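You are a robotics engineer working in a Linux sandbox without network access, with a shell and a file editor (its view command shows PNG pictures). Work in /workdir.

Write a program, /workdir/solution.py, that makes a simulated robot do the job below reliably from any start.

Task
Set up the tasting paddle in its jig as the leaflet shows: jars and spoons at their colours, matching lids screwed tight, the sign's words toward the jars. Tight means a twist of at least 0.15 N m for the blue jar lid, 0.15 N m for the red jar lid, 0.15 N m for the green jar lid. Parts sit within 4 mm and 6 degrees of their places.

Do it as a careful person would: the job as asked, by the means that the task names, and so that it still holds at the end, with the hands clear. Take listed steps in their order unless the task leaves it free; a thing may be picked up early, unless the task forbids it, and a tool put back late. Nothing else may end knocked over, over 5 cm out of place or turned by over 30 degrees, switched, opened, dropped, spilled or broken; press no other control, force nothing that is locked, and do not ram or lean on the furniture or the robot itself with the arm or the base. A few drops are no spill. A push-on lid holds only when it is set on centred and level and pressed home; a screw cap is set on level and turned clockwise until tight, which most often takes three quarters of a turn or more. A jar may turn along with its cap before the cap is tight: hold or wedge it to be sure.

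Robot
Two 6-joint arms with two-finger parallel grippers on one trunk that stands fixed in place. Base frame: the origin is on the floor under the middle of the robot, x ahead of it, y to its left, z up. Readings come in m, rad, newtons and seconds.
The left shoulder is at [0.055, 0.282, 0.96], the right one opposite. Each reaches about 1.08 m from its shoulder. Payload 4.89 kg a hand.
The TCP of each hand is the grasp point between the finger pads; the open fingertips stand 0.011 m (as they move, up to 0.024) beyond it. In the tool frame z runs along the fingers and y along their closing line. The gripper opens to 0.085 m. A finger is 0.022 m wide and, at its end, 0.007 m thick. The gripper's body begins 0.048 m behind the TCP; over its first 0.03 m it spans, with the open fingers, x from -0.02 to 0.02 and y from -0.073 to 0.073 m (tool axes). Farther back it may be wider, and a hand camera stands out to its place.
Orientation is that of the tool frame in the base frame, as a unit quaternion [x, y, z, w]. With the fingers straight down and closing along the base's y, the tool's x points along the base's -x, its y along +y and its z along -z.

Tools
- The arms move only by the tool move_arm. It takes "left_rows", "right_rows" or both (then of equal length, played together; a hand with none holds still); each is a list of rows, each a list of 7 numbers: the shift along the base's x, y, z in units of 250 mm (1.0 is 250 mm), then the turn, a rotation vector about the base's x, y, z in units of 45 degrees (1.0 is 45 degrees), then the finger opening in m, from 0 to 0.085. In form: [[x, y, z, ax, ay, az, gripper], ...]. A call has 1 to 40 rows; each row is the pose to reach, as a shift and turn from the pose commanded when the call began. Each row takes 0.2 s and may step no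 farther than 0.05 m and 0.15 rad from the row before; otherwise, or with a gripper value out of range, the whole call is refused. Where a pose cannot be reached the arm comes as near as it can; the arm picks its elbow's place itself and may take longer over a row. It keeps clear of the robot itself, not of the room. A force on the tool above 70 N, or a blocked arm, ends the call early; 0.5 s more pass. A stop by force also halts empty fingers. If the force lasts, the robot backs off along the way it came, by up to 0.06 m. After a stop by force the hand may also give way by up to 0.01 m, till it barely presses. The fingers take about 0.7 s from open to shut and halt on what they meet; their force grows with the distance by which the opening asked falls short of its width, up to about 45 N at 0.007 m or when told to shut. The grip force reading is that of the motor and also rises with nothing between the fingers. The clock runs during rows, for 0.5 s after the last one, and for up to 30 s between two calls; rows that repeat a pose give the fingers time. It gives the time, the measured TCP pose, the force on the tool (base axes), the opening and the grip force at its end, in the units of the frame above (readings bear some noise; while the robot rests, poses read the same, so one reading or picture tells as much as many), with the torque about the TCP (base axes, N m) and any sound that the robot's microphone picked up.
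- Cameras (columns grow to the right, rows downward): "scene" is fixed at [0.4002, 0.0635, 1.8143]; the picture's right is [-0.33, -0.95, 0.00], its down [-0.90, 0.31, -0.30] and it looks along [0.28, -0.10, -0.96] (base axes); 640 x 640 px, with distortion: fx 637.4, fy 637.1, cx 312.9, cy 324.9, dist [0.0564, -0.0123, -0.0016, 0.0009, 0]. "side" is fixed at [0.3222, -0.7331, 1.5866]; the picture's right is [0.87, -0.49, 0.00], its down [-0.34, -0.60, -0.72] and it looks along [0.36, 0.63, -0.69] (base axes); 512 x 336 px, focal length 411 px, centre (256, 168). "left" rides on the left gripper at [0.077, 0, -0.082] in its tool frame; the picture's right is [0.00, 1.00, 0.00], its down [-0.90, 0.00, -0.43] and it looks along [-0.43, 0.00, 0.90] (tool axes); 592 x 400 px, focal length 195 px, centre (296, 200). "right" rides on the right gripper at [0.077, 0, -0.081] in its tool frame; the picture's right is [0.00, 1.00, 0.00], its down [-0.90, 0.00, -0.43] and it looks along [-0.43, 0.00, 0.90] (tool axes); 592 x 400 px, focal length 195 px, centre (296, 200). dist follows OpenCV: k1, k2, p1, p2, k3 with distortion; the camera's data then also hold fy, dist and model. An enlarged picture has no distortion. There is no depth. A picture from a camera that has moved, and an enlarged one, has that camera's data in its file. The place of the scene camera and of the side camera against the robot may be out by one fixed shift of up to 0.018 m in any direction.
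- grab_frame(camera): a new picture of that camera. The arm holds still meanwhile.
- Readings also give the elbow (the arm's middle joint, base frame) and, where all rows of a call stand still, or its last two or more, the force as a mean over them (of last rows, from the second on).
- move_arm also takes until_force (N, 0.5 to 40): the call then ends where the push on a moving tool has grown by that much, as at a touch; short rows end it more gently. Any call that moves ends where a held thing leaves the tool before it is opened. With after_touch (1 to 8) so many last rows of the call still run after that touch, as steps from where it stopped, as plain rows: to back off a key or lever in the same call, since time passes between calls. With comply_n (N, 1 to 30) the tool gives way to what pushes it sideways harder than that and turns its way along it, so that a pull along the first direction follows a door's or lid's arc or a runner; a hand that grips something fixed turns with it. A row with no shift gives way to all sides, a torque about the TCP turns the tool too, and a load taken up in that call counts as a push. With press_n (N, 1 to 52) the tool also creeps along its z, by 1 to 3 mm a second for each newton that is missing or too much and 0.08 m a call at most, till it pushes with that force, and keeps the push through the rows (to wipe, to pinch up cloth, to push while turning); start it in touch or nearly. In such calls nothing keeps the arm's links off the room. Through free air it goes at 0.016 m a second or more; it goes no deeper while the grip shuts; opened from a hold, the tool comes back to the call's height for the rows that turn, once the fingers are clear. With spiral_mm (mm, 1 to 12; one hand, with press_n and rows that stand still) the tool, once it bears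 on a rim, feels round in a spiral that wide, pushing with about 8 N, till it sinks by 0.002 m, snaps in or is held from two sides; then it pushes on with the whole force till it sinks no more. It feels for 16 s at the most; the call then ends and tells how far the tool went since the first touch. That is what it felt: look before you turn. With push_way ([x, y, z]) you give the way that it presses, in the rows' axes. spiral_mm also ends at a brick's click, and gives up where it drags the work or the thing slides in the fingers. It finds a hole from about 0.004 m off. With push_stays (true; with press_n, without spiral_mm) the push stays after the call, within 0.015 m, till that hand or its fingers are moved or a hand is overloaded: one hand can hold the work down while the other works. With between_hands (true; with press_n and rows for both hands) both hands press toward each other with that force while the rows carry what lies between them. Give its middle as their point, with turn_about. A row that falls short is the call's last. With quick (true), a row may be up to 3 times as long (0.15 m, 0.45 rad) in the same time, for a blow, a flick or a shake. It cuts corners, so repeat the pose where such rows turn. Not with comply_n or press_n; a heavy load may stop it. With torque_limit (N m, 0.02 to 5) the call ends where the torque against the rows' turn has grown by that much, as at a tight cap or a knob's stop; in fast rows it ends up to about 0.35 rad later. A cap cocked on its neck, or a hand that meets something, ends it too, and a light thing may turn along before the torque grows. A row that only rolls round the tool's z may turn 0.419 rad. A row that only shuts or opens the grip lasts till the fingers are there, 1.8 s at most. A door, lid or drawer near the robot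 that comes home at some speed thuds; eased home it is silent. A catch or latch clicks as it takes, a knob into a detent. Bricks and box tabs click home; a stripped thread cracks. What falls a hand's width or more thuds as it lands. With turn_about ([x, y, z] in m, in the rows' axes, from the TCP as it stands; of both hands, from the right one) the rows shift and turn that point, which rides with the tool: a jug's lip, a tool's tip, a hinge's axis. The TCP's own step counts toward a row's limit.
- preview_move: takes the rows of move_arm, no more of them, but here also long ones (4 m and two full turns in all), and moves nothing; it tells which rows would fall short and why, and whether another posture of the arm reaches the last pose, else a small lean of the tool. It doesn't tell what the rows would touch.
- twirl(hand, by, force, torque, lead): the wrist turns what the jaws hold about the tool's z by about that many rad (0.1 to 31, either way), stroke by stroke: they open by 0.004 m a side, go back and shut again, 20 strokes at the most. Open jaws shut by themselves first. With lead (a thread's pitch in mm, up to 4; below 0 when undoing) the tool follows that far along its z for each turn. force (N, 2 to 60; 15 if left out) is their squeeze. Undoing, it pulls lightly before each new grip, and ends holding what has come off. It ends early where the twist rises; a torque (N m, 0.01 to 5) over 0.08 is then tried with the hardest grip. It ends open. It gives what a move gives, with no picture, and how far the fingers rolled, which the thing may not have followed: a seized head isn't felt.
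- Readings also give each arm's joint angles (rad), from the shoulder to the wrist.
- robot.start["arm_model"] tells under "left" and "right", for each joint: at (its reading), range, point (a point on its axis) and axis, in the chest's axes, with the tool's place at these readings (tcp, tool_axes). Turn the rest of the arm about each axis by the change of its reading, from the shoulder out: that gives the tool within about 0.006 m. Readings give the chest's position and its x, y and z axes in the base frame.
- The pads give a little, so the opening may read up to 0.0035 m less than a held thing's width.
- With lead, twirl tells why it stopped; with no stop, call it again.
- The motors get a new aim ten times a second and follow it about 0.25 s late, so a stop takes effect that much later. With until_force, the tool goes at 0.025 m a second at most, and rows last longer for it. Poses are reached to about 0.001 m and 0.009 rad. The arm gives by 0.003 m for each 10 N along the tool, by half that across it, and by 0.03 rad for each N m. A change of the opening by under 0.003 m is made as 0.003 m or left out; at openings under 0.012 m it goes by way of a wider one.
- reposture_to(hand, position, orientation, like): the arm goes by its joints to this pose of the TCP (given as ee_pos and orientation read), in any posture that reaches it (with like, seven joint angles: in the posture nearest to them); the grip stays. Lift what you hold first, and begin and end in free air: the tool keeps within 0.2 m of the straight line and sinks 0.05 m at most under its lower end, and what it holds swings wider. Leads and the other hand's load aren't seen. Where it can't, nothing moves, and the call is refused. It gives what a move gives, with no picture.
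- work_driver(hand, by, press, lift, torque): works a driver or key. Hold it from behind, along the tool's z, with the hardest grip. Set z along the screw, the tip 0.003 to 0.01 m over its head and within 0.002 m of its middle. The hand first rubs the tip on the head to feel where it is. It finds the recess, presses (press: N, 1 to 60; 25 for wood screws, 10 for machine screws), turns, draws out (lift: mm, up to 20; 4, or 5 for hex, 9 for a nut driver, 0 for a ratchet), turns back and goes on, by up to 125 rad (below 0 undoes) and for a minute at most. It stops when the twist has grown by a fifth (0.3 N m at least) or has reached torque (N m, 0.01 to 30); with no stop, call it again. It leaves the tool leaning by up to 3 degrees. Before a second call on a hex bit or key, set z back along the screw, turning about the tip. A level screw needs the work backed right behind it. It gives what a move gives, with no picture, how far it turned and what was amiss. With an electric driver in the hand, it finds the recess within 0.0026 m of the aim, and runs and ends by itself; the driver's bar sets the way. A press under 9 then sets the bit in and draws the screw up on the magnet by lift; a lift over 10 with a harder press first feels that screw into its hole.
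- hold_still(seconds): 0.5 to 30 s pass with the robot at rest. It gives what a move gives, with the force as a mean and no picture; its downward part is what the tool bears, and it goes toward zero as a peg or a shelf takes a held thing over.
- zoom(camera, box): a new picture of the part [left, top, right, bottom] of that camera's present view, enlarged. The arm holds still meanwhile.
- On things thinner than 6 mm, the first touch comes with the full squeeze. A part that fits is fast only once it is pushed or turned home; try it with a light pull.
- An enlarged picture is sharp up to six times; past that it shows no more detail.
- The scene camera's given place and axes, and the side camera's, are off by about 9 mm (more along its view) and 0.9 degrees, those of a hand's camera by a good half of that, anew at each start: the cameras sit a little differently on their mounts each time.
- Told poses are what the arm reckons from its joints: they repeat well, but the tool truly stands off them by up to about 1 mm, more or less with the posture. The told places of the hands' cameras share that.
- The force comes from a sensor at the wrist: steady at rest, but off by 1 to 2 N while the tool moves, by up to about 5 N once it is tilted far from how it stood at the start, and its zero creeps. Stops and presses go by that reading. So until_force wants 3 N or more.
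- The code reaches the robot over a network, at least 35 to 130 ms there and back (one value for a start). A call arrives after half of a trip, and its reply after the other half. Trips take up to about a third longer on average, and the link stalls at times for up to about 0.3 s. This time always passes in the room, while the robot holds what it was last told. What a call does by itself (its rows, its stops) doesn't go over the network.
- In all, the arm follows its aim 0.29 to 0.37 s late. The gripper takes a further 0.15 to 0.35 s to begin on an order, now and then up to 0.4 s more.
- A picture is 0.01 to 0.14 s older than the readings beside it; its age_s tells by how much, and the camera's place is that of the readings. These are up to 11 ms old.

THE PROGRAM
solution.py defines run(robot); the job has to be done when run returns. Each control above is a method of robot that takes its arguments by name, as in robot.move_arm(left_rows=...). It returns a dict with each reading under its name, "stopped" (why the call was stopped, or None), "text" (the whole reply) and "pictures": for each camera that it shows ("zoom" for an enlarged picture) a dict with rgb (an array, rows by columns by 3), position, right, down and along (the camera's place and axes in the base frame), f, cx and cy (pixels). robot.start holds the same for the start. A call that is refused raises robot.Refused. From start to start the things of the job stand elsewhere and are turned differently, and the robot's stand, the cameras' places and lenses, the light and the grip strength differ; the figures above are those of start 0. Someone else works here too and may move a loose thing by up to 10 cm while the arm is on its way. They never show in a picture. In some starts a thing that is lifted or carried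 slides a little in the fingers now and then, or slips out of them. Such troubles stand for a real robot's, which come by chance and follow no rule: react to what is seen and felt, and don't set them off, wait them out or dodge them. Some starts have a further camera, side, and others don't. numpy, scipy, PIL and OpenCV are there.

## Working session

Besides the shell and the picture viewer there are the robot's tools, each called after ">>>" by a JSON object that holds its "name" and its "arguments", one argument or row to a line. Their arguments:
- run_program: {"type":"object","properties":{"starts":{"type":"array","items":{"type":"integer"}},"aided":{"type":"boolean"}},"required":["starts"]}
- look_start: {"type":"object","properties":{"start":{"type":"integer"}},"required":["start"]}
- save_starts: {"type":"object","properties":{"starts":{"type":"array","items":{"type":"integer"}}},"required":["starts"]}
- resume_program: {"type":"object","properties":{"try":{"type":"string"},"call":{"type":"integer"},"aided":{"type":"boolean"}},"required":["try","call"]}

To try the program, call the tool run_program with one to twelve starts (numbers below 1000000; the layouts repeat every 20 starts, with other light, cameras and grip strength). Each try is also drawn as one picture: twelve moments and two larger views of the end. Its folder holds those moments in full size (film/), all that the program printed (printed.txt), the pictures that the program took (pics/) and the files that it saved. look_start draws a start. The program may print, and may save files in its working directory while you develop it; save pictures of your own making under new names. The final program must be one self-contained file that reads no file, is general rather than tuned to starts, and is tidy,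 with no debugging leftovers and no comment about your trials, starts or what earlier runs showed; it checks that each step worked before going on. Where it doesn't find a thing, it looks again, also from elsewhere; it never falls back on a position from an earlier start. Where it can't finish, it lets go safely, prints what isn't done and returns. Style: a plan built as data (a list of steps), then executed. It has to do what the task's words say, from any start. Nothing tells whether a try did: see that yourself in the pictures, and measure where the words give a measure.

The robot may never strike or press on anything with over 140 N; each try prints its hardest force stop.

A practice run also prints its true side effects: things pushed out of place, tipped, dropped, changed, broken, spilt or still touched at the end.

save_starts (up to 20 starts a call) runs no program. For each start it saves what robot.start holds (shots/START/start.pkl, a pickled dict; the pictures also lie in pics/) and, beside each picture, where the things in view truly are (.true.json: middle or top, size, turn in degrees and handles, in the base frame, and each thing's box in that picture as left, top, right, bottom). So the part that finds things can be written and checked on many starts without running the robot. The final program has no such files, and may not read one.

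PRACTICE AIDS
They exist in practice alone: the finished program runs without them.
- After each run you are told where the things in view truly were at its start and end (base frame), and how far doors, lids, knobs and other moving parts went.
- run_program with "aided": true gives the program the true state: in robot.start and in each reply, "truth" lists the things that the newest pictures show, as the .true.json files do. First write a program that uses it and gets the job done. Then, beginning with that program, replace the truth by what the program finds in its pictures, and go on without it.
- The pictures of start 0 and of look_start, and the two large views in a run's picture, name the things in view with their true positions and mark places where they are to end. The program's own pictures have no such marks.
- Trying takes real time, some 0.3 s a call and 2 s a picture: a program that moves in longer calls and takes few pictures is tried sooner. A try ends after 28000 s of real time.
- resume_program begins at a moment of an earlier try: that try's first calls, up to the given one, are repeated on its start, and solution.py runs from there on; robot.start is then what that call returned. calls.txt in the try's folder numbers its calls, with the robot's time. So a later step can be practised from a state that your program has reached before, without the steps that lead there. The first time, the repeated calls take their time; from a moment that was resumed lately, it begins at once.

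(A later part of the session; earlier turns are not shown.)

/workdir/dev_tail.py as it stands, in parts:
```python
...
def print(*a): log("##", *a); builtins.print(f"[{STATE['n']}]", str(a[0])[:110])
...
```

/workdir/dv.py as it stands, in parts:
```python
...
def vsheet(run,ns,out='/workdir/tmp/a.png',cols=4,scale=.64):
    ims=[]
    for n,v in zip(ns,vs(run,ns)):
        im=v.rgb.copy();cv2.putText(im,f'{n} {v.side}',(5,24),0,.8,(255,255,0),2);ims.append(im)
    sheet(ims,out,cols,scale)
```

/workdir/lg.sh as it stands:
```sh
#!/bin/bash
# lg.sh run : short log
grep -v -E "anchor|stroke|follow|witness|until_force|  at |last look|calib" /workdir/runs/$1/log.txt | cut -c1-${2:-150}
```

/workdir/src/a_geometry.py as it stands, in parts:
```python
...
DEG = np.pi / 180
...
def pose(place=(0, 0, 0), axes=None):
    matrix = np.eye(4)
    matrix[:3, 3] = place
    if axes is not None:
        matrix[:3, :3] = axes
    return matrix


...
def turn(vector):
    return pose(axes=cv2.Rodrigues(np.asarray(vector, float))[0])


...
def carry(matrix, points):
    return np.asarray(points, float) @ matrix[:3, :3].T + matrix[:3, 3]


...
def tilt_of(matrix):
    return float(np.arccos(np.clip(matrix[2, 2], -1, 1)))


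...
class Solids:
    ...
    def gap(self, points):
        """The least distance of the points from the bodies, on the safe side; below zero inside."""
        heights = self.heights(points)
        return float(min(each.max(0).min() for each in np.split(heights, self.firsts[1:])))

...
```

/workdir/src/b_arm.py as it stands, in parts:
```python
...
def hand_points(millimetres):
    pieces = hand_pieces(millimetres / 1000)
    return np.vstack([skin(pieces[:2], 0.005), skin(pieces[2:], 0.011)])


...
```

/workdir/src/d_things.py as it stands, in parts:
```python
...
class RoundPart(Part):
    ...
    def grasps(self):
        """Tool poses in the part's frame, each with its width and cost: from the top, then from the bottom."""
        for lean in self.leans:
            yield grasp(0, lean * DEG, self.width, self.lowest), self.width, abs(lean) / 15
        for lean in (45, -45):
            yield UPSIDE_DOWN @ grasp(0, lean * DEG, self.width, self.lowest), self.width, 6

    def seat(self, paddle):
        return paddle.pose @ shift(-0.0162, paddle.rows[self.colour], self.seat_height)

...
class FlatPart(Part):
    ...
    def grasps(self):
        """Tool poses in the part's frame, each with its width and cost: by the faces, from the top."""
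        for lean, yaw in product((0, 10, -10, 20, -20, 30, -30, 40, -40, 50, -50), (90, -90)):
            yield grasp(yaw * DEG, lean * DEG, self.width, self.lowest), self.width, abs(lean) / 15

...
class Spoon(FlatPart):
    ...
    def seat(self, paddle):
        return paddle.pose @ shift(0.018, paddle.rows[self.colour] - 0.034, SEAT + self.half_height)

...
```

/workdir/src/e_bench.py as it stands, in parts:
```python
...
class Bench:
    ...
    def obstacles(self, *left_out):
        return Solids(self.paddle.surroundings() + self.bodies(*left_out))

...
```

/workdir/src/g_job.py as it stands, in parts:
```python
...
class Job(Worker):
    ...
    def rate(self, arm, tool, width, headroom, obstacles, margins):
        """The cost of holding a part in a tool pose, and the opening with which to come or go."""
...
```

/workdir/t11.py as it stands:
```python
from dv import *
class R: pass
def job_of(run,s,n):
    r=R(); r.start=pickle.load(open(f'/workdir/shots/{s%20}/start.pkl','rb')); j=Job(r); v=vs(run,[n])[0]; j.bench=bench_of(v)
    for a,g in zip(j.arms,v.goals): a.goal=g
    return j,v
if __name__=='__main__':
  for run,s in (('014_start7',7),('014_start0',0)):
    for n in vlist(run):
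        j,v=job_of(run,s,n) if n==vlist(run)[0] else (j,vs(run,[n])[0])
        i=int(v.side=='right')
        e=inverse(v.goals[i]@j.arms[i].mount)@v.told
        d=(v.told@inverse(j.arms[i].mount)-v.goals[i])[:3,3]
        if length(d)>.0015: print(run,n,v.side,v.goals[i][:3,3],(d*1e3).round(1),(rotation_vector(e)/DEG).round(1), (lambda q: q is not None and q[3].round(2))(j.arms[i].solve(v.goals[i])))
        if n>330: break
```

>>> {"name": "run_program", "arguments": {
  "starts": [2,7,16,18,13,5],
  "aided": true
}}

```text
start 2: the program ran to its end; ended at 1260 s after 629 calls; force stops 0; side effects: none; picture: runs/020_start2/film.png
truly, at the start (base frame, m): blue sample jar middle [0.723, 0.343, 0.773], turned -42.0 degrees; blue tasting spoon middle [0.863, -0.195, 0.798], turned -90.0 degrees; red sample jar middle [0.847, 0.407, 0.773], turned -178.0 degrees; red tasting spoon middle [0.863, -0.075, 0.798], turned -90.0 degrees; green sample jar middle [0.586, 0.368, 0.762], turned 88.0 degrees; green tasting spoon middle [0.863, -0.135, 0.798], turned -90.0 degrees; tasting sign middle [0.883, 0.385, 0.8], turned -90.0 degrees; blue jar lid middle [0.685, 0.002, 0.755], turned 178.0 degrees; red jar lid middle [0.791, -0.192, 0.755], turned -43.0 degrees; green jar lid middle [0.703, -0.079, 0.755], turned -2.0 degrees
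truly, at the end (base frame, m): blue sample jar middle [0.794, 0.205, 0.783], turned 162.0 degrees; blue tasting spoon middle [0.83, 0.17, 0.807], turned -90.0 degrees; red sample jar middle [0.794, 0.127, 0.783], turned 114.0 degrees; red tasting spoon middle [0.828, 0.092, 0.807], turned -90.0 degrees; green sample jar middle [0.795, 0.048, 0.783], turned 61.0 degrees; green tasting spoon middle [0.828, 0.014, 0.807], turned -90.0 degrees; tasting sign middle [0.858, 0.126, 0.81], turned -90.0 degrees; blue jar lid middle [0.794, 0.205, 0.805], turned 109.0 degrees; red jar lid middle [0.794, 0.127, 0.805], turned -112.0 degrees; green jar lid middle [0.795, 0.048, 0.805], turned -73.0 degrees; orange t-shirt middle [0.765, -0.578, 0.768], its own corners (two of the hem, then the upper outer ends) [[0.767, -0.534, 0.742], [0.755, -0.604, 0.741], [0.831, -0.555, 0.751], [0.795, -0.504, 0.741]], the middle of its top edge [0.799, -0.522, 0.754], 19% lying open
[95] blue jar: the left arm was stopped on its way: the held thing left the tool (chaos)
[176] green jar: the left arm found no way
[183] green jar: the left arm found no way
[190] green jar: the left arm found no way
[205] green jar: it slipped out of the fingers
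[222] green jar: the left arm found no way
[275] blue lid: the left arm was stopped on its way: the held thing left the tool (chaos)
[424] green lid: the right arm was stopped on its way: the held thing left the tool (chaos)
[629] The paddle is set up.

start 7: the program ran to its end; ended at 1149 s after 532 calls; force stops 0; side effects: none; picture: runs/020_start7/film.png
truly, at the start (base frame, m): blue sample jar middle [0.792, 0.261, 0.773], turned -174.0 degrees; blue tasting spoon middle [0.913, -0.295, 0.798], turned -90.0 degrees; red sample jar middle [0.79, 0.406, 0.769], turned 4.0 degrees; red tasting spoon middle [0.913, -0.175, 0.798], turned -90.0 degrees; green sample jar middle [0.7, 0.249, 0.773], turned 0.0 degrees; green tasting spoon middle [0.913, -0.235, 0.798], turned -90.0 degrees; tasting sign middle [0.933, 0.285, 0.8], turned -90.0 degrees; blue jar lid middle [0.673, -0.194, 0.755], turned 0.0 degrees; red jar lid middle [0.837, -0.318, 0.755], turned -155.0 degrees; green jar lid middle [0.835, -0.201, 0.755], turned -143.0 degrees; tasting board middle [0.825, 0.025, 0.752], turned -90.0 degrees; walnut paddle middle [0.86, 0.025, 0.761], turned -90.0 degrees
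truly, at the end (base frame, m): blue sample jar middle [0.843, 0.105, 0.783], turned 124.0 degrees; blue tasting spoon middle [0.878, 0.07, 0.807], turned -91.0 degrees; red sample jar middle [0.843, 0.027, 0.783], turned -63.0 degrees; red tasting spoon middle [0.878, -0.008, 0.807], turned -90.0 degrees; green sample jar middle [0.843, -0.051, 0.783], turned -60.0 degrees; green tasting spoon middle [0.88, -0.086, 0.807], turned -90.0 degrees; tasting sign middle [0.909, 0.027, 0.81], turned -90.0 degrees; blue jar lid middle [0.843, 0.105, 0.805], turned -57.0 degrees; red jar lid middle [0.843, 0.027, 0.805], turned -179.0 degrees; green jar lid middle [0.843, -0.051, 0.805], turned 156.0 degrees
[156] green jar: it slipped out of the fingers
[271] red lid: the right arm was stopped on its way: the held thing left the tool (chaos)
[532] The paddle is set up.

start 16: the program ran to its end; ended at 1111 s after 543 calls; force stops 0; side effects: none; picture: runs/020_start16/film.png
truly, at the start (base frame, m): blue sample jar middle [0.79, 0.211, 0.773], turned -143.0 degrees; blue tasting spoon middle [0.863, -0.295, 0.798], turned -90.0 degrees; red sample jar middle [0.798, 0.283, 0.773], turned -117.0 degrees; red tasting spoon middle [0.863, -0.175, 0.798], turned -90.0 degrees; green sample jar middle [0.601, 0.185, 0.769], turned 66.0 degrees; green tasting spoon middle [0.863, -0.235, 0.798], turned -90.0 degrees; tasting sign middle [0.883, 0.285, 0.8], turned -90.0 degrees; blue jar lid middle [0.635, -0.183, 0.755], turned -138.0 degrees; red jar lid middle [0.741, -0.27, 0.755], turned -105.0 degrees; green jar lid middle [0.709, -0.172, 0.755], turned 26.0 degrees; tasting board middle [0.775, 0.025, 0.752], turned -90.0 degrees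; walnut paddle middle [0.81, 0.025, 0.761], turned -90.0 degrees
truly, at the end (base frame, m): blue sample jar middle [0.793, 0.105, 0.783], turned 147.0 degrees; blue tasting spoon middle [0.83, 0.07, 0.807], turned -90.0 degrees; red sample jar middle [0.794, 0.027, 0.783], turned 173.0 degrees; red tasting spoon middle [0.826, -0.007, 0.807], turned -90.0 degrees; green sample jar middle [0.794, -0.051, 0.783], turned 69.0 degrees; green tasting spoon middle [0.83, -0.086, 0.807], turned -90.0 degrees; tasting sign middle [0.858, 0.027, 0.81], turned -90.0 degrees; blue jar lid middle [0.793, 0.105, 0.805], turned 160.0 degrees; red jar lid middle [0.794, 0.027, 0.805], turned -165.0 degrees; green jar lid middle [0.794, -0.051, 0.805], turned -47.0 degrees
[163] green jar: the left arm was stopped on its way: the held thing left the tool (chaos)
[226] blue lid: the left arm was stopped on its way: the held thing left the tool (chaos)
[306] red lid: the right arm was stopped on its way: the held thing left the tool (chaos)
[543] The paddle is set up.

start 18: the program ran to its end; ended at 1455 s after 746 calls; force stops 0; side effects: tf jar green broken; picture: runs/020_start18/film.png
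truly, at the start (base frame, m): blue sample jar middle [0.683, 0.303, 0.773], turned 2.0 degrees; blue tasting spoon middle [0.813, -0.245, 0.798], turned -90.0 degrees; red sample jar middle [0.687, 0.367, 0.773], turned 21.0 degrees; red tasting spoon middle [0.813, -0.125, 0.798], turned -90.0 degrees; green sample jar middle [0.604, 0.251, 0.773], turned -172.0 degrees; green tasting spoon middle [0.813, -0.185, 0.798], turned -90.0 degrees; tasting sign middle [0.833, 0.335, 0.8], turned -90.0 degrees; blue jar lid middle [0.571, -0.15, 0.754], turned 4.0 degrees; red jar lid middle [0.737, -0.2, 0.755], turned 14.0 degrees; green jar lid middle [0.701, -0.117, 0.755], turned -4.0 degrees; tasting board middle [0.725, 0.075, 0.752], turned -90.0 degrees; walnut paddle middle [0.76, 0.075, 0.761], turned -90.0 degrees
truly, at the end (base frame, m): blue sample jar middle [0.743, 0.154, 0.783], turned -54.0 degrees; blue tasting spoon middle [0.78, 0.12, 0.807], turned -90.0 degrees; red sample jar middle [0.744, 0.076, 0.783], turned 22.0 degrees; red tasting spoon middle [0.777, 0.042, 0.807], turned -90.0 degrees; green sample jar middle [8.984, 6.365, -60.012], turned 25.0 degrees; green tasting spoon middle [0.777, -0.036, 0.807], turned -90.0 degrees; tasting sign middle [0.808, 0.076, 0.81], turned -90.0 degrees; blue jar lid middle [0.743, 0.154, 0.805], turned -145.0 degrees; red jar lid middle [0.739, -0.093, 0.755], turned 6.0 degrees; green jar lid middle [0.7, -0.117, 0.755], turned -4.0 degrees; orange t-shirt middle [0.715, -0.628, 0.768], its own corners (two of the hem, then the upper outer ends) [[0.717, -0.584, 0.742], [0.705, -0.654, 0.741], [0.781, -0.605, 0.751], [0.745, -0.554, 0.741]], the middle of its top edge [0.749, -0.572, 0.754],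 19% lying open
[101] blue jar: the left arm was stopped on its way: the held thing left the tool (chaos)
[190] green jar: the left arm was stopped on its way: the held thing left the tool (chaos)
[289] green jar: it was not found
[387] green jar: it was not found
[405] blue lid: the right arm was stopped on its way: the held thing left the tool (chaos)
[489] blue lid: the left arm was stopped on its way: stopped in row 22 (left hand): the held thing left the tool; th
[565] red lid: the right arm was stopped on its way: the held thing left the tool (chaos)
[580] red lid: there is no way to take it
[586] red lid: there is no way to take it
[746] Not done: green jar (it was not found).
[746] Not done: red lid (there is no way to take it).
[746] Not done: green lid (an earlier step failed).

start 13: the program ran to its end; ended at 1210 s after 580 calls; force stops 0; side effects: none; picture: runs/020_start13/film.png
truly, at the start (base frame, m): blue sample jar middle [0.645, 0.366, 0.773], turned 22.0 degrees; blue tasting spoon middle [0.763, -0.195, 0.798], turned -90.0 degrees; red sample jar middle [0.631, 0.438, 0.773], turned -107.0 degrees; red tasting spoon middle [0.763, -0.075, 0.798], turned -90.0 degrees; green sample jar middle [0.564, 0.29, 0.773], turned 178.0 degrees; green tasting spoon middle [0.763, -0.135, 0.798], turned -90.0 degrees; tasting sign middle [0.783, 0.385, 0.8], turned -90.0 degrees; blue jar lid middle [0.528, -0.114, 0.755], turned 31.0 degrees; red jar lid middle [0.671, -0.25, 0.752], turned 76.0 degrees; green jar lid middle [0.655, -0.049, 0.755], turned -170.0 degrees; orange t-shirt middle [0.665, -0.578, 0.768], its own corners (two of the hem, then the upper outer ends) [[0.667, -0.534, 0.742], [0.655, -0.604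, 0.741], [0.731, -0.555, 0.751], [0.695, -0.504, 0.741]], the middle of its top edge [0.699, -0.522, 0.754], 19% lying open
truly, at the end (base frame, m): blue sample jar middle [0.693, 0.205, 0.783], turned -33.0 degrees; blue tasting spoon middle [0.73, 0.171, 0.807], turned -90.0 degrees; red sample jar middle [0.694, 0.126, 0.783], turned -166.0 degrees; red tasting spoon middle [0.73, 0.093, 0.807], turned -90.0 degrees; green sample jar middle [0.694, 0.049, 0.783], turned 178.0 degrees; green tasting spoon middle [0.728, 0.015, 0.807], turned -89.0 degrees; tasting sign middle [0.758, 0.127, 0.81], turned -90.0 degrees; blue jar lid middle [0.693, 0.205, 0.805], turned -25.0 degrees; red jar lid middle [0.694, 0.126, 0.805], turned 151.0 degrees; green jar lid middle [0.694, 0.049, 0.805], turned -175.0 degrees; orange t-shirt middle [0.665, -0.578, 0.768], its own corners (two of the hem, then the upper outer ends) [[0.667, -0.534, 0.742], [0.655, -0.604, 0.741], [0.731, -0.555, 0.751], [0.695, -0.504, 0.741]], the middle of its top edge [0.699, -0.522, 0.754], 19% lying open
[85] blue jar: the left arm was stopped on its way: the held thing left the tool (chaos)
[176] green jar: the left arm was stopped on its way: the held thing left the tool (chaos)
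[239] blue lid: the right arm was stopped on its way: the held thing left the tool (chaos)
[373] green lid: the right arm was stopped on its way: the held thing left the tool (chaos)
[580] The paddle is set up.

start 5: the program ran to its end; ended at 1104 s after 582 calls; force stops 0; side effects: none; picture: runs/020_start5/film.png
truly, at the start (base frame, m): blue sample jar middle [0.653, 0.257, 0.773], turned -56.0 degrees; blue tasting spoon middle [0.763, -0.245, 0.798], turned -90.0 degrees; red sample jar middle [0.741, 0.456, 0.769], turned 13.0 degrees; red tasting spoon middle [0.763, -0.125, 0.798], turned -90.0 degrees; green sample jar middle [0.559, 0.307, 0.773], turned 138.0 degrees; green tasting spoon middle [0.763, -0.185, 0.798], turned -90.0 degrees; tasting sign middle [0.783, 0.335, 0.8], turned -90.0 degrees; blue jar lid middle [0.578, -0.107, 0.755], turned 29.0 degrees; red jar lid middle [0.598, -0.322, 0.747], turned -176.0 degrees; green jar lid middle [0.67, -0.135, 0.755], turned -90.0 degrees; tasting board middle [0.675, 0.075, 0.752], turned -90.0 degrees; walnut paddle middle [0.71, 0.075, 0.761], turned -90.0 degrees
truly, at the end (base frame, m): blue sample jar middle [0.693, 0.155, 0.783], turned -124.0 degrees; blue tasting spoon middle [0.73, 0.121, 0.807], turned -90.0 degrees; red sample jar middle [0.693, 0.076, 0.783], turned -43.0 degrees; red tasting spoon middle [0.73, 0.042, 0.807], turned -90.0 degrees; green sample jar middle [0.693, -0.001, 0.783], turned 162.0 degrees; green tasting spoon middle [0.727, -0.036, 0.807], turned -90.0 degrees; tasting sign middle [0.758, 0.076, 0.81], turned -90.0 degrees; blue jar lid middle [0.693, 0.155, 0.805], turned -42.0 degrees; red jar lid middle [0.693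, 0.076, 0.805], turned 154.0 degrees; green jar lid middle [0.693, -0.001, 0.805], turned -146.0 degrees; orange t-shirt middle [0.665, -0.628, 0.768], its own corners (two of the hem, then the upper outer ends) [[0.667, -0.584, 0.742], [0.655, -0.654, 0.741], [0.731, -0.605, 0.751], [0.695, -0.554, 0.741]], the middle of its top edge [0.699, -0.572, 0.754], 19% lying open
[85] blue jar: the left arm was stopped on its way: the held thing left the tool (chaos)
[135] red jar: it was moved
[193] green jar: the left arm was stopped on its way: the held thing left the tool (chaos)
[303] red lid: the right arm was stopped on its way: the held thing left the tool (chaos)
[377] green lid: the right arm was stopped on its way: the held thing left the tool (chaos)
[582] The paddle is set up.
```

```bash
cd /workdir && ./lg.sh 020_start2 170 | sed -n 1,48p | grep -v "lowered\|confirm"; echo; ./lg.sh 020_start18 170 | grep -v "lowered\|confirm\|preview" | sed -n 1,40p
```

```text
[0 0] CHAOS {'green jar': [0.03], 'blue jar': [0.12], 'blue lid': [0.12], 'green lid': [0.07]}
[83 156] route blue jar left no 0 lean 0 pick yaw 0 place yaw 0 open 0.062 direct
[92 172] CHAOS drop blue jar [0.7543 0.2819 0.8332]
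[95 177] ## blue jar: the left arm was stopped on its way: the held thing left the tool (chaos)
[110 203] route blue jar left no 7 lean 45 pick yaw 91 place yaw 0 open 0.062 direct
[124 236]   held blue jar shift [ 0.4  1.3 -0.3] rot [-0.2  0.5  0.1] [0.793 0.204 0.813] err [-1.2  0.3  1.1] tilt 0.6/1 [0.75 0.78]
[142 267] route red jar left no 0 lean 0 pick yaw 0 place yaw 0 open 0.062 direct
[155 293]   held red jar shift [ 2.2  0.1 -0. ] rot [ 0.4  0.6 -0. ] [0.791 0.125 0.813] err [-0.8  0.1  0.2] tilt 0.7/0 [0.8 0.7]
[160 305]   ! move_arm {'press_n': 7, 'push_way': [0, 0, -1]}   
[174 326] route green jar left no 6 lean 30 pick yaw -2 place yaw 60 open 0.062 direct
[176 329]   preview left hand would fall short: row 27, 28, 29 (row 27: the arm would meet the robot's body; short by 0.019 m and 0.0 rad; another posture of the arm reac
[176 329] ## green jar: the left arm found no way
[182 339] route green jar left no 6 lean 30 pick yaw -3 place yaw 60 open 0.062 direct
[183 339]   preview left hand would fall short: row 27, 28, 29 (row 27: the arm would meet the robot's body; short by 0.018 m and 0.0 rad; another posture of the arm reac
[183 339] ## green jar: the left arm found no way
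[189 350] route green jar left no 6 lean 30 pick yaw -3 place yaw 60 open 0.062 direct
[190 350]   preview left hand would fall short: row 27, 28, 29 (row 27: the arm would meet the robot's body; short by 0.019 m and 0.0 rad; another posture of the arm reac
[190 350] ## green jar: the left arm found no way
[196 362] route green jar left no 8 lean 45 pick yaw -3 place yaw 75 open 0.062 direct
[202 374] CHAOS drop green jar [0.5865 0.368  0.7933]
[205 379] ## green jar: it slipped out of the fingers
[220 403] route green jar left no 6 lean 30 pick yaw -3 place yaw 60 open 0.062 direct
[222 406]   preview left hand would fall short: row 28, 29, 30 (row 28: the arm would meet the robot's body; short by 0.019 m and 0.0 rad; another posture of the arm reac
[222 406] ## green jar: the left arm found no way
[228 416] route green jar left no 8 lean 45 pick yaw -3 place yaw 75 open 0.062 direct
[241 446]   held green jar shift [1.5 0.9 0.3] rot [ 0.2 -0.2  0.3] [0.792 0.046 0.814] err [0.3 0.  1.1] tilt 0.4/2 [0.89 0.76]
[261 489] route blue lid left no 0 lean 0 pick yaw 0 place yaw 0 open 0.064 direct
[272 514] CHAOS drop blue lid [0.7142 0.0577 0.8312]
[275 518] ## blue lid: the left arm was stopped on its way: the held thing left the tool (chaos)
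[292 547] route blue lid left no 0 lean 0 pick yaw 0 place yaw 0 open 0.064 direct
[307 579]   held blue lid shift [-0.2  0.3  0.5] rot [0.1 1.8 0. ] [0.794 0.203 0.831] err [-0.5  0.3 -0.3] tilt 1.8/0 [0.81 0.57]
[343 667] route red lid right no 0 lean 0 pick yaw 0 place yaw 0 open 0.064 relay [0.6746 0.1249 0.7552] [0. 0. 1.]
[363 713] route red lid left no 0 lean 0 pick yaw 0 place yaw 0 open 0.064 direct
[376 736]   held red lid shift [ 0.7 -0.6 -0.3] rot [ 0.2  0.4 -0. ] [0.793 0.124 0.831] err [-0.3 -0.6 -0.5] tilt 0.5/0 [0.78 0.71]
[412 825] route green lid right no 0 lean 0 pick yaw 0 place yaw 0 open 0.064 direct
[421 841] CHAOS drop green lid [ 0.7017 -0.0789  0.8312]
[424 846] ## green lid: the right arm was stopped on its way: the held thing left the tool (chaos)

[0 0] CHAOS {'blue jar': [0.07], 'green jar': [0.28], 'blue lid': [0.12], 'red lid': [0.2]}
[89 162] route blue jar left no 0 lean 0 pick yaw -45 place yaw 0 open 0.062 direct
[98 180] CHAOS drop blue jar [0.693  0.2782 0.8333]
[101 185] ## blue jar: the left arm was stopped on its way: the held thing left the tool (chaos)
[116 209] route blue jar left no 0 lean 0 pick yaw 0 place yaw 0 open 0.062 direct
[129 233]   held blue jar shift [ 0.6  0.4 -0.4] rot [ 0.3 -0.  -0. ] [0.743 0.154 0.814] err [-1.   1.1  0.8] tilt 0.3/0 [0.97 0.79]
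[147 265] route red jar left no 0 lean 0 pick yaw 0 place yaw 0 open 0.062 direct
[160 291]   held red jar shift [0.4 0.2 0.4] rot [0.2 0.7 0. ] [0.744 0.076 0.813] err [-0.4  0.8  0.9] tilt 0.7/0 [0.86 0.69]
[178 323] route green jar left no 0 lean 0 pick yaw 0 place yaw 0 open 0.062 direct
[187 342] CHAOS drop green jar [0.705  0.0691 0.8533]
[190 346] ## green jar: the left arm was stopped on its way: the held thing left the tool (chaos)
[289 524] ## green jar: it was not found
[387 709] ## green jar: it was not found
[393 724] route blue lid right no 0 lean 0 pick yaw 4 place yaw 0 open 0.064 direct
[402 742] CHAOS drop blue lid [ 0.5878 -0.119   0.8518]
[405 747] ## blue lid: the right arm was stopped on its way: the held thing left the tool (chaos)
[420 771] route blue lid right no 9 lean 135 pick yaw 0 place yaw -90 open 0.064 relay [0.625  0.125  0.7713] [-0.  1.  0.]
[441 823] route blue lid left no 5 lean 30 pick yaw -89 place yaw 0 open 0.064 relay [0.625  0.125  0.7553] [0. 0. 1.]
[461 870] route blue lid left no 9 lean 135 pick yaw 0 place yaw -90 open 0.064 relay [0.625  0.125  0.7713] [-0.  1.  0.]
[480 914] route blue lid left no 5 lean 30 pick yaw 90 place yaw 0 open 0.064 relay [0.625  0.125  0.7553] [0. 0. 1.]
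[489 938]   ! move_arm {} stopped in row 22 (left hand): the held thing left the tool; the commanded   
[489 938] ## blue lid: the left arm was stopped on its way: stopped in row 22 (left hand): the held thing left the tool; the commanded pose is now the measured one
[504 966] route blue lid left no 0 lean 0 pick yaw 0 place yaw 0 open 0.064 direct
[517 991]   held blue lid shift [0.6 0.4 0.3] rot [ 0.1  0.9 -0. ] [0.743 0.154 0.831] err [-0.   1.1 -0. ] tilt 0.9/0 [0.87 0.67]
[553 1080] route red lid right no 0 lean 0 pick yaw 0 place yaw 0 open 0.064 direct
[562 1098] CHAOS drop red lid [ 0.7396 -0.0929  0.8513]
[565 1103] ## red lid: the right arm was stopped on its way: the held thing left the tool (chaos)
[580 1128] ## red lid: there is no way to take it
[586 1141] ## red lid: there is no way to take it
[592 1154] route blue spoon right no 5 lean 10 pick yaw -89 place yaw -90 open 0.024 direct
[605 1182]   held blue spoon shift [-0.5 -0.3 -1.6] rot [-0.2 -0.6 -0. ] [0.778 0.119 0.839] err [0.7 1.1 1.4] tilt 0.6/0 [1.   0.67]
[610 1193]   ! move_arm {'press_n': 7, 'push_way': [0, 0, -1]}   
[611 1210]   ! move_arm {'press_n': 7, 'push_way': [0, 0, -1], 'spiral_mm': 3}   ['the right tool went since the first touch: [0.0013, 0.0019, -0.0008]']
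[618 1218]   held blue spoon shift [ 0.2  1.4 -0.8] rot [0.8 2.1 0. ] [0.779 0.12  0.839] err [0.4 1.  1.6] tilt 2.3/3 [0.94 0.67]
[636 1253] route red spoon right no 1 lean 0 pick yaw -90 place yaw -90 open 0.024 direct
[649 1276]   held red spoon shift [-1.3  1.1 -1.8] rot [-0.1  0.6  0. ] [0.78  0.041 0.84 ] err [ 1.5 -0.4  1.6] tilt 0.6/1 [0.9  0.69]
[667 1312] route green spoon right no 1 lean 0 pick yaw -89 place yaw -90 open 0.024 direct
[680 1336]   held green spoon shift [-1.9  2.1 -1.6] rot [-0.   1.2 -0. ] [ 0.781 -0.038  0.839] err [ 2.  -1.   1.4] tilt 1.2/0 [0.87 0.24]
[700 1378] route sign left no 1 lean 0 pick yaw -90 place yaw -90 open 0.023 direct
[721 1407]   held sign shift [ 0.3 -0.   7.5] rot [ 0.6 -0.6  0.1] [0.808 0.076 0.833] err [0.2 0.4 0.4] tilt 0.8/0 [1.]
```

```bash
cd /workdir && for s in 2 7 16 18 13 5; do echo "== $s"; grep -E "confirm|real" runs/020_start$s/log.txt | tail -9 | cut -c1-110 | awk '{ $1=$1; print }' | cut -d' ' -f1,4-14; done; grep "at red lid" runs/020_start18/log.txt | tail -3
```

```text
== 2
[621 blue lid [0.5 1.1 0.3] 2.4 [0.76 0.86] [0.794 0.204 0.806]
[621 red lid [0.1 0.6 1.2] 2.4 [0.76 0.93] [0.794 0.126 0.806]
[621 green lid [ 0.4 -0.3 0.7] 2.0 [0.74 0.91] [0.794 0.047
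[621 blue spoon [ 2.3 -0.1 2.4] 3.5 [0.9 0.91] [0.83 0.169
[627 blue spoon [ 2. -0.2 1.3] 3.3 [0.92 0.94] [0.83 0.169
[627 red spoon [-0.4 -0.6 1.3] 0.5 [0.92 0.66] [0.827 0.09 0.809]
[627 green spoon [ 0.2 -0.1 1. ] 0.9 [0.69 0.89] [0.828
[627 sign [ 0.6 -0.2 0.6] 0.7 [0.94 0.8 ] [0.858 0.125
[629 2263 cpu 109
== 7
[524 sign [1.8 0.5 0.3] 2.5 [0.99 1. ] [0.911 0.029 0.811]
[530 blue lid [-0.4 1.3 0.3] 1.6 [0.83 0.97] [0.845 0.108 0.805]
[530 red lid [-0.3 0.4 0.8] 1.4 [0.83 0.99] [0.844 0.029 0.806]
[530 green lid [-0.5 0.2 0.8] 1.0 [0.79 0.97] [ 0.844 -0.049
[530 blue spoon [-0. 0.5 2. ] 0.4 [0.9 0.96] [0.879 0.073
[530 red spoon [ 0.1 -0.4 2. ] 0.1 [1. 0.57] [
[530 green spoon [ 1.7 -0.4 1.4] 2.4 [0.73 0.99] [ 0.88
[530 sign [2.2 0.6 0.9] 1.8 [0.98 0.78] [0.911 0.029 0.811] err
[532 2081 cpu 102
== 16
[535 sign [ 0.9 -0.4 -0.2] 0.2 [0.73 1. ] [0.859 0.025
[541 blue lid [0.1 1.3 0.3] 1.6 [0.82 0.98] [0.793 0.105 0.805]
[541 red lid [0.1 0.9 0.9] 1.4 [0.8 0.97] [0.794 0.026 0.806]
[541 green lid [-0.5 0.3 0.7] 1.0 [0.84 0.95] [ 0.793 -0.052
[541 blue spoon [2.2 0.1 1.7] 3.5 [0.9 0.94] [0.83 0.07 0.809]
[541 red spoon [-1.7 -0.1 1.4] 1.9 [0.98 0.59] [ 0.826 -0.009
[541 green spoon [ 0.9 -0.3 1.3] 2.1 [0.73 0.97] [ 0.829
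[541 sign [0.3 0.2 0.3] 0.1 [0.95 1. ] [0.858 0.026 0.811]
[543 2067 cpu 80
== 18
[661 red spoon [-0.4 0.2 0.7] 0.2 [0.93 0.94] [0.778 0.042 0.809]
[692 green spoon [-0.4 0.1 0.8] 0.2 [0.97 0.97] [ 0.779 -0.036
[738 sign [ 0.9 -0. -0.3] 0.1 [0.95 1. ] [0.809 0.076
[744 blue lid [-0.3 1.2 0.4] 1.4 [0.86 0.95] [0.743 0.155 0.806]
[744 blue spoon [1.5 0.2 1.8] 3.0 [0.91 0.96] [0.78 0.12 0.81]
[744 red spoon [-0.7 -0. 1.2] 0.6 [0.97 0.59] [0.778 0.042 0.809]
[744 green spoon [-0.9 -0.3 0.8] 0.5 [0.8 0.93] [ 0.778 -0.036
[744 sign [0.4 0.3 0.3] 0.0 [0.95 1. ] [0.809 0.076 0.811]
[746 2502 cpu 168
== 13
[572 blue lid [-0.5 1.3 0.7] 2.6 [0.75 0.95] [0.694 0.205 0.806]
[572 red lid [-0.1 -0.6 1.6] 2.3 [0.77 0.96] [0.694 0.125 0.807]
[572 green lid [-0.3 -0.1 1.1] 2.4 [0.78 0.92] [0.694 0.047 0.807]
[572 blue spoon [1.9 0.1 2.9] 2.9 [0.94 0.87] [0.73 0.17 0.811]
[578 blue spoon [2.4 0.4 1.3] 2.8 [0.92 0.87] [0.731 0.17 0.809]
[578 red spoon [ 1.2 -0.1 2.1] 1.8 [0.94 0.56] [0.73 0.092
[578 green spoon [-0.7 -0.6 1.3] 0.3 [0.64 0.87] [0.728 0.013 0.809]
[578 sign [0.4 0.6 0.6] 0.4 [0.9 1. ] [0.759 0.126 0.812]
[580 2197 cpu 89
== 5
[574 sign [ 0.4 -0.5 -0.4] 0.2 [0.94 1. ] [0.759 0.075
[580 blue lid [ 0.9 2.1 -0.1] 2.1 [0.77 0.95] [0.694 0.156
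[580 red lid [-0. 0.5 1. ] 2.2 [0.78 0.96] [0.694 0.076
[580 green lid [-0.5 0.3 0.5] 2.4 [0.78 0.87] [ 0.694 -0.002
[580 blue spoon [2.6 0.9 1.8] 3.2 [0.94 0.94] [0.73 0.121 0.81
[580 red spoon [2.2 0.2 1.4] 2.8 [0.82 0.59] [0.731 0.042 0.81
[580 green spoon [-0.9 -0.4 1.1] 0.2 [0.67 0.97] [ 0.728 -0.037
[580 sign [1. 0.2 0.2] 0.1 [0.83 0.99] [0.759 0.076 0.812] err
[582 2096 cpu 89
[574 1116]   at red lid [ 0.739 -0.091  0.756] err [-0.2  2.2  0.8] tilt 0.8/0
[580 1128]   at red lid [ 0.739 -0.091  0.754] err [-0.1  1.9 -0.7] tilt 0.1/0
[586 1141]   at red lid [ 0.739 -0.091  0.754] err [ 0.1  1.7 -0.8] tilt 0.2/0
```

```bash
cd /workdir && grep -E "at blue lid|lowered|last look" runs/020_start18/log.txt | sed -n 8,30p | cut -c1-130; cat > t32.py <<'EOF'
from t11 import *
j,v=job_of('020_start18',18,586); B=j.bench; part=B.parts['red lid']
for p in B.parts.values(): print(p.name,None if p.pose is None else (p.pose[:3,3],round(tilt_of(p.pose)/DEG)),p.seated)
ob=B.obstacles(part); tool,w,_=next(part.grasps())
for lab,where in (('start',part.pose),('seat',part.seat(B.paddle))):
  for a in (0,45,75,90,105,135,-45,-90,-135):
    T=where@turn(Z*a*DEG)@tool
    print(lab,a,[round(ob.gap(carry(T,hand_points(k))),4) for k in (46,56,64)],[np.round(j.rate(arm,T,w,.05,ob,(.009,.005))[0],1) for arm in j.arms])
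vsheet('020_start18',[438,441,458,461,477,480,501,583,586],cols=3,scale=.75)
EOF
python t32.py
```

```text
[235 421]   at blue lid [ 0.571 -0.148  0.755] err [0.1 2.1 0.5] tilt 16.6/19
[289 524]   at blue lid [ 0.571 -0.149  0.754] err [-0.1  1.1  0.1] tilt 17.2/19
[333 603]   at blue lid [ 0.571 -0.148  0.755] err [0.  1.9 0.7] tilt 17.1/19
[387 709]   at blue lid [ 0.571 -0.149  0.754] err [-0.1  0.9 -0.1] tilt 17.3/19
[393 724]   at blue lid [ 0.571 -0.148  0.754] err [-0.1  1.5 -0.4] tilt 14.3/19
[397 731]   last look [0.61]
[414 760]   at blue lid [ 0.651 -0.131  0.756] err [-0.1  1.5  1.2] tilt 178.8/180
[420 771]   at blue lid [ 0.651 -0.132  0.754] err [-0.3  1.  -0.7] tilt 179.0/180
[424 783]   last look [0.87]
[431 804]   lowered True [-0.6 -1.  -1.4] [ 4.8 -1.3 -0.8]
[441 823]   at blue lid [0.626 0.125 0.772] err [-0.  -0.1  1. ] tilt 91.0/90
[446 838]   last look [0.99]
[453 859]   lowered True [ 0.6 -0.   1.1] [ 0.  -0.4  1.8]
[461 870]   at blue lid [0.627 0.125 0.756] err [0.2 0.6 1. ] tilt 178.8/180
[465 878]   last look [0.74]
[472 899]   lowered True [-0.4  0.4 -0.7] [ 0.3 -1.1  1.2]
[480 914]   at blue lid [0.624 0.124 0.772] err [-0.7  0.3  1.9] tilt 87.5/87
[484 925]   last look [0.99]
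[498 954]   at blue lid [0.606 0.113 0.758] err [1.1 0.3 2.8] tilt 3.4/0
[504 966]   at blue lid [0.606 0.113 0.756] err [0.6 0.  1.2] tilt 0.5/0
[508 974]   last look [0.94]
[521 1002]   lowered True [ 0.4 -0.  -0.9] [ 0.  -0.6  1.6]
[557 1087]   last look [0.95]
blue lid (array([0.7436, 0.1537, 0.8053]), 0) True
red lid (array([ 0.7389, -0.0911,  0.7553]), 0) False
green lid (array([ 0.7002, -0.1156,  0.7553]), 0) False
blue spoon (array([ 0.8139, -0.2427,  0.7992]), 3) False
red spoon (array([ 0.8124, -0.1227,  0.799 ]), 2) False
green spoon (array([ 0.8128, -0.1825,  0.7989]), 2) False
sign (array([0.833 , 0.3354, 0.8024]), 2) False
blue jar (array([0.7436, 0.1537, 0.7833]), 0) True
red jar (array([0.744 , 0.0757, 0.7833]), 0) True
green jar None False
start 0 [-0.0106, -0.0112, -0.0134] [np.float64(inf), np.float64(inf)]
start 45 [-0.0097, -0.0109, -0.0094] [np.float64(inf), np.float64(inf)]
start 75 [-0.0003, -0.0003, -0.0009] [np.float64(inf), np.float64(inf)]
start 90 [-0.0056, -0.0054, -0.0066] [np.float64(inf), np.float64(inf)]
start 105 [-0.0066, -0.0068, -0.0066] [np.float64(inf), np.float64(inf)]
start 135 [-0.0097, -0.0107, -0.0094] [np.float64(inf), np.float64(inf)]
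start -45 [-0.009, -0.0107, -0.0094] [np.float64(inf), np.float64(inf)]
start -90 [-0.0063, -0.0048, -0.0066] [np.float64(inf), np.float64(inf)]
start -135 [-0.0092, -0.0109, -0.0094] [np.float64(inf), np.float64(inf)]
seat 0 [0.0031, 0.0056, 0.009] [np.float64(0.0), np.float64(0.0)]
seat 45 [0.0024, 0.006, 0.01] [np.float64(0.2), np.float64(0.2)]
seat 75 [0.0024, 0.006, 0.01] [np.float64(0.4), np.float64(0.4)]
seat 90 [0.0031, 0.0056, 0.0095] [np.float64(0.5), np.float64(0.5)]
seat 105 [0.0024, 0.006, 0.01] [np.float64(0.6), np.float64(0.6)]
seat 135 [0.0024, 0.006, 0.01] [np.float64(0.7), np.float64(0.7)]
seat -45 [0.0024, 0.006, 0.01] [np.float64(0.2), np.float64(0.2)]
seat -90 [0.0031, 0.0056, 0.0095] [np.float64(0.5), np.float64(0.5)]
seat -135 [0.0024, 0.006, 0.01] [np.float64(0.7), np.float64(0.7)]
```

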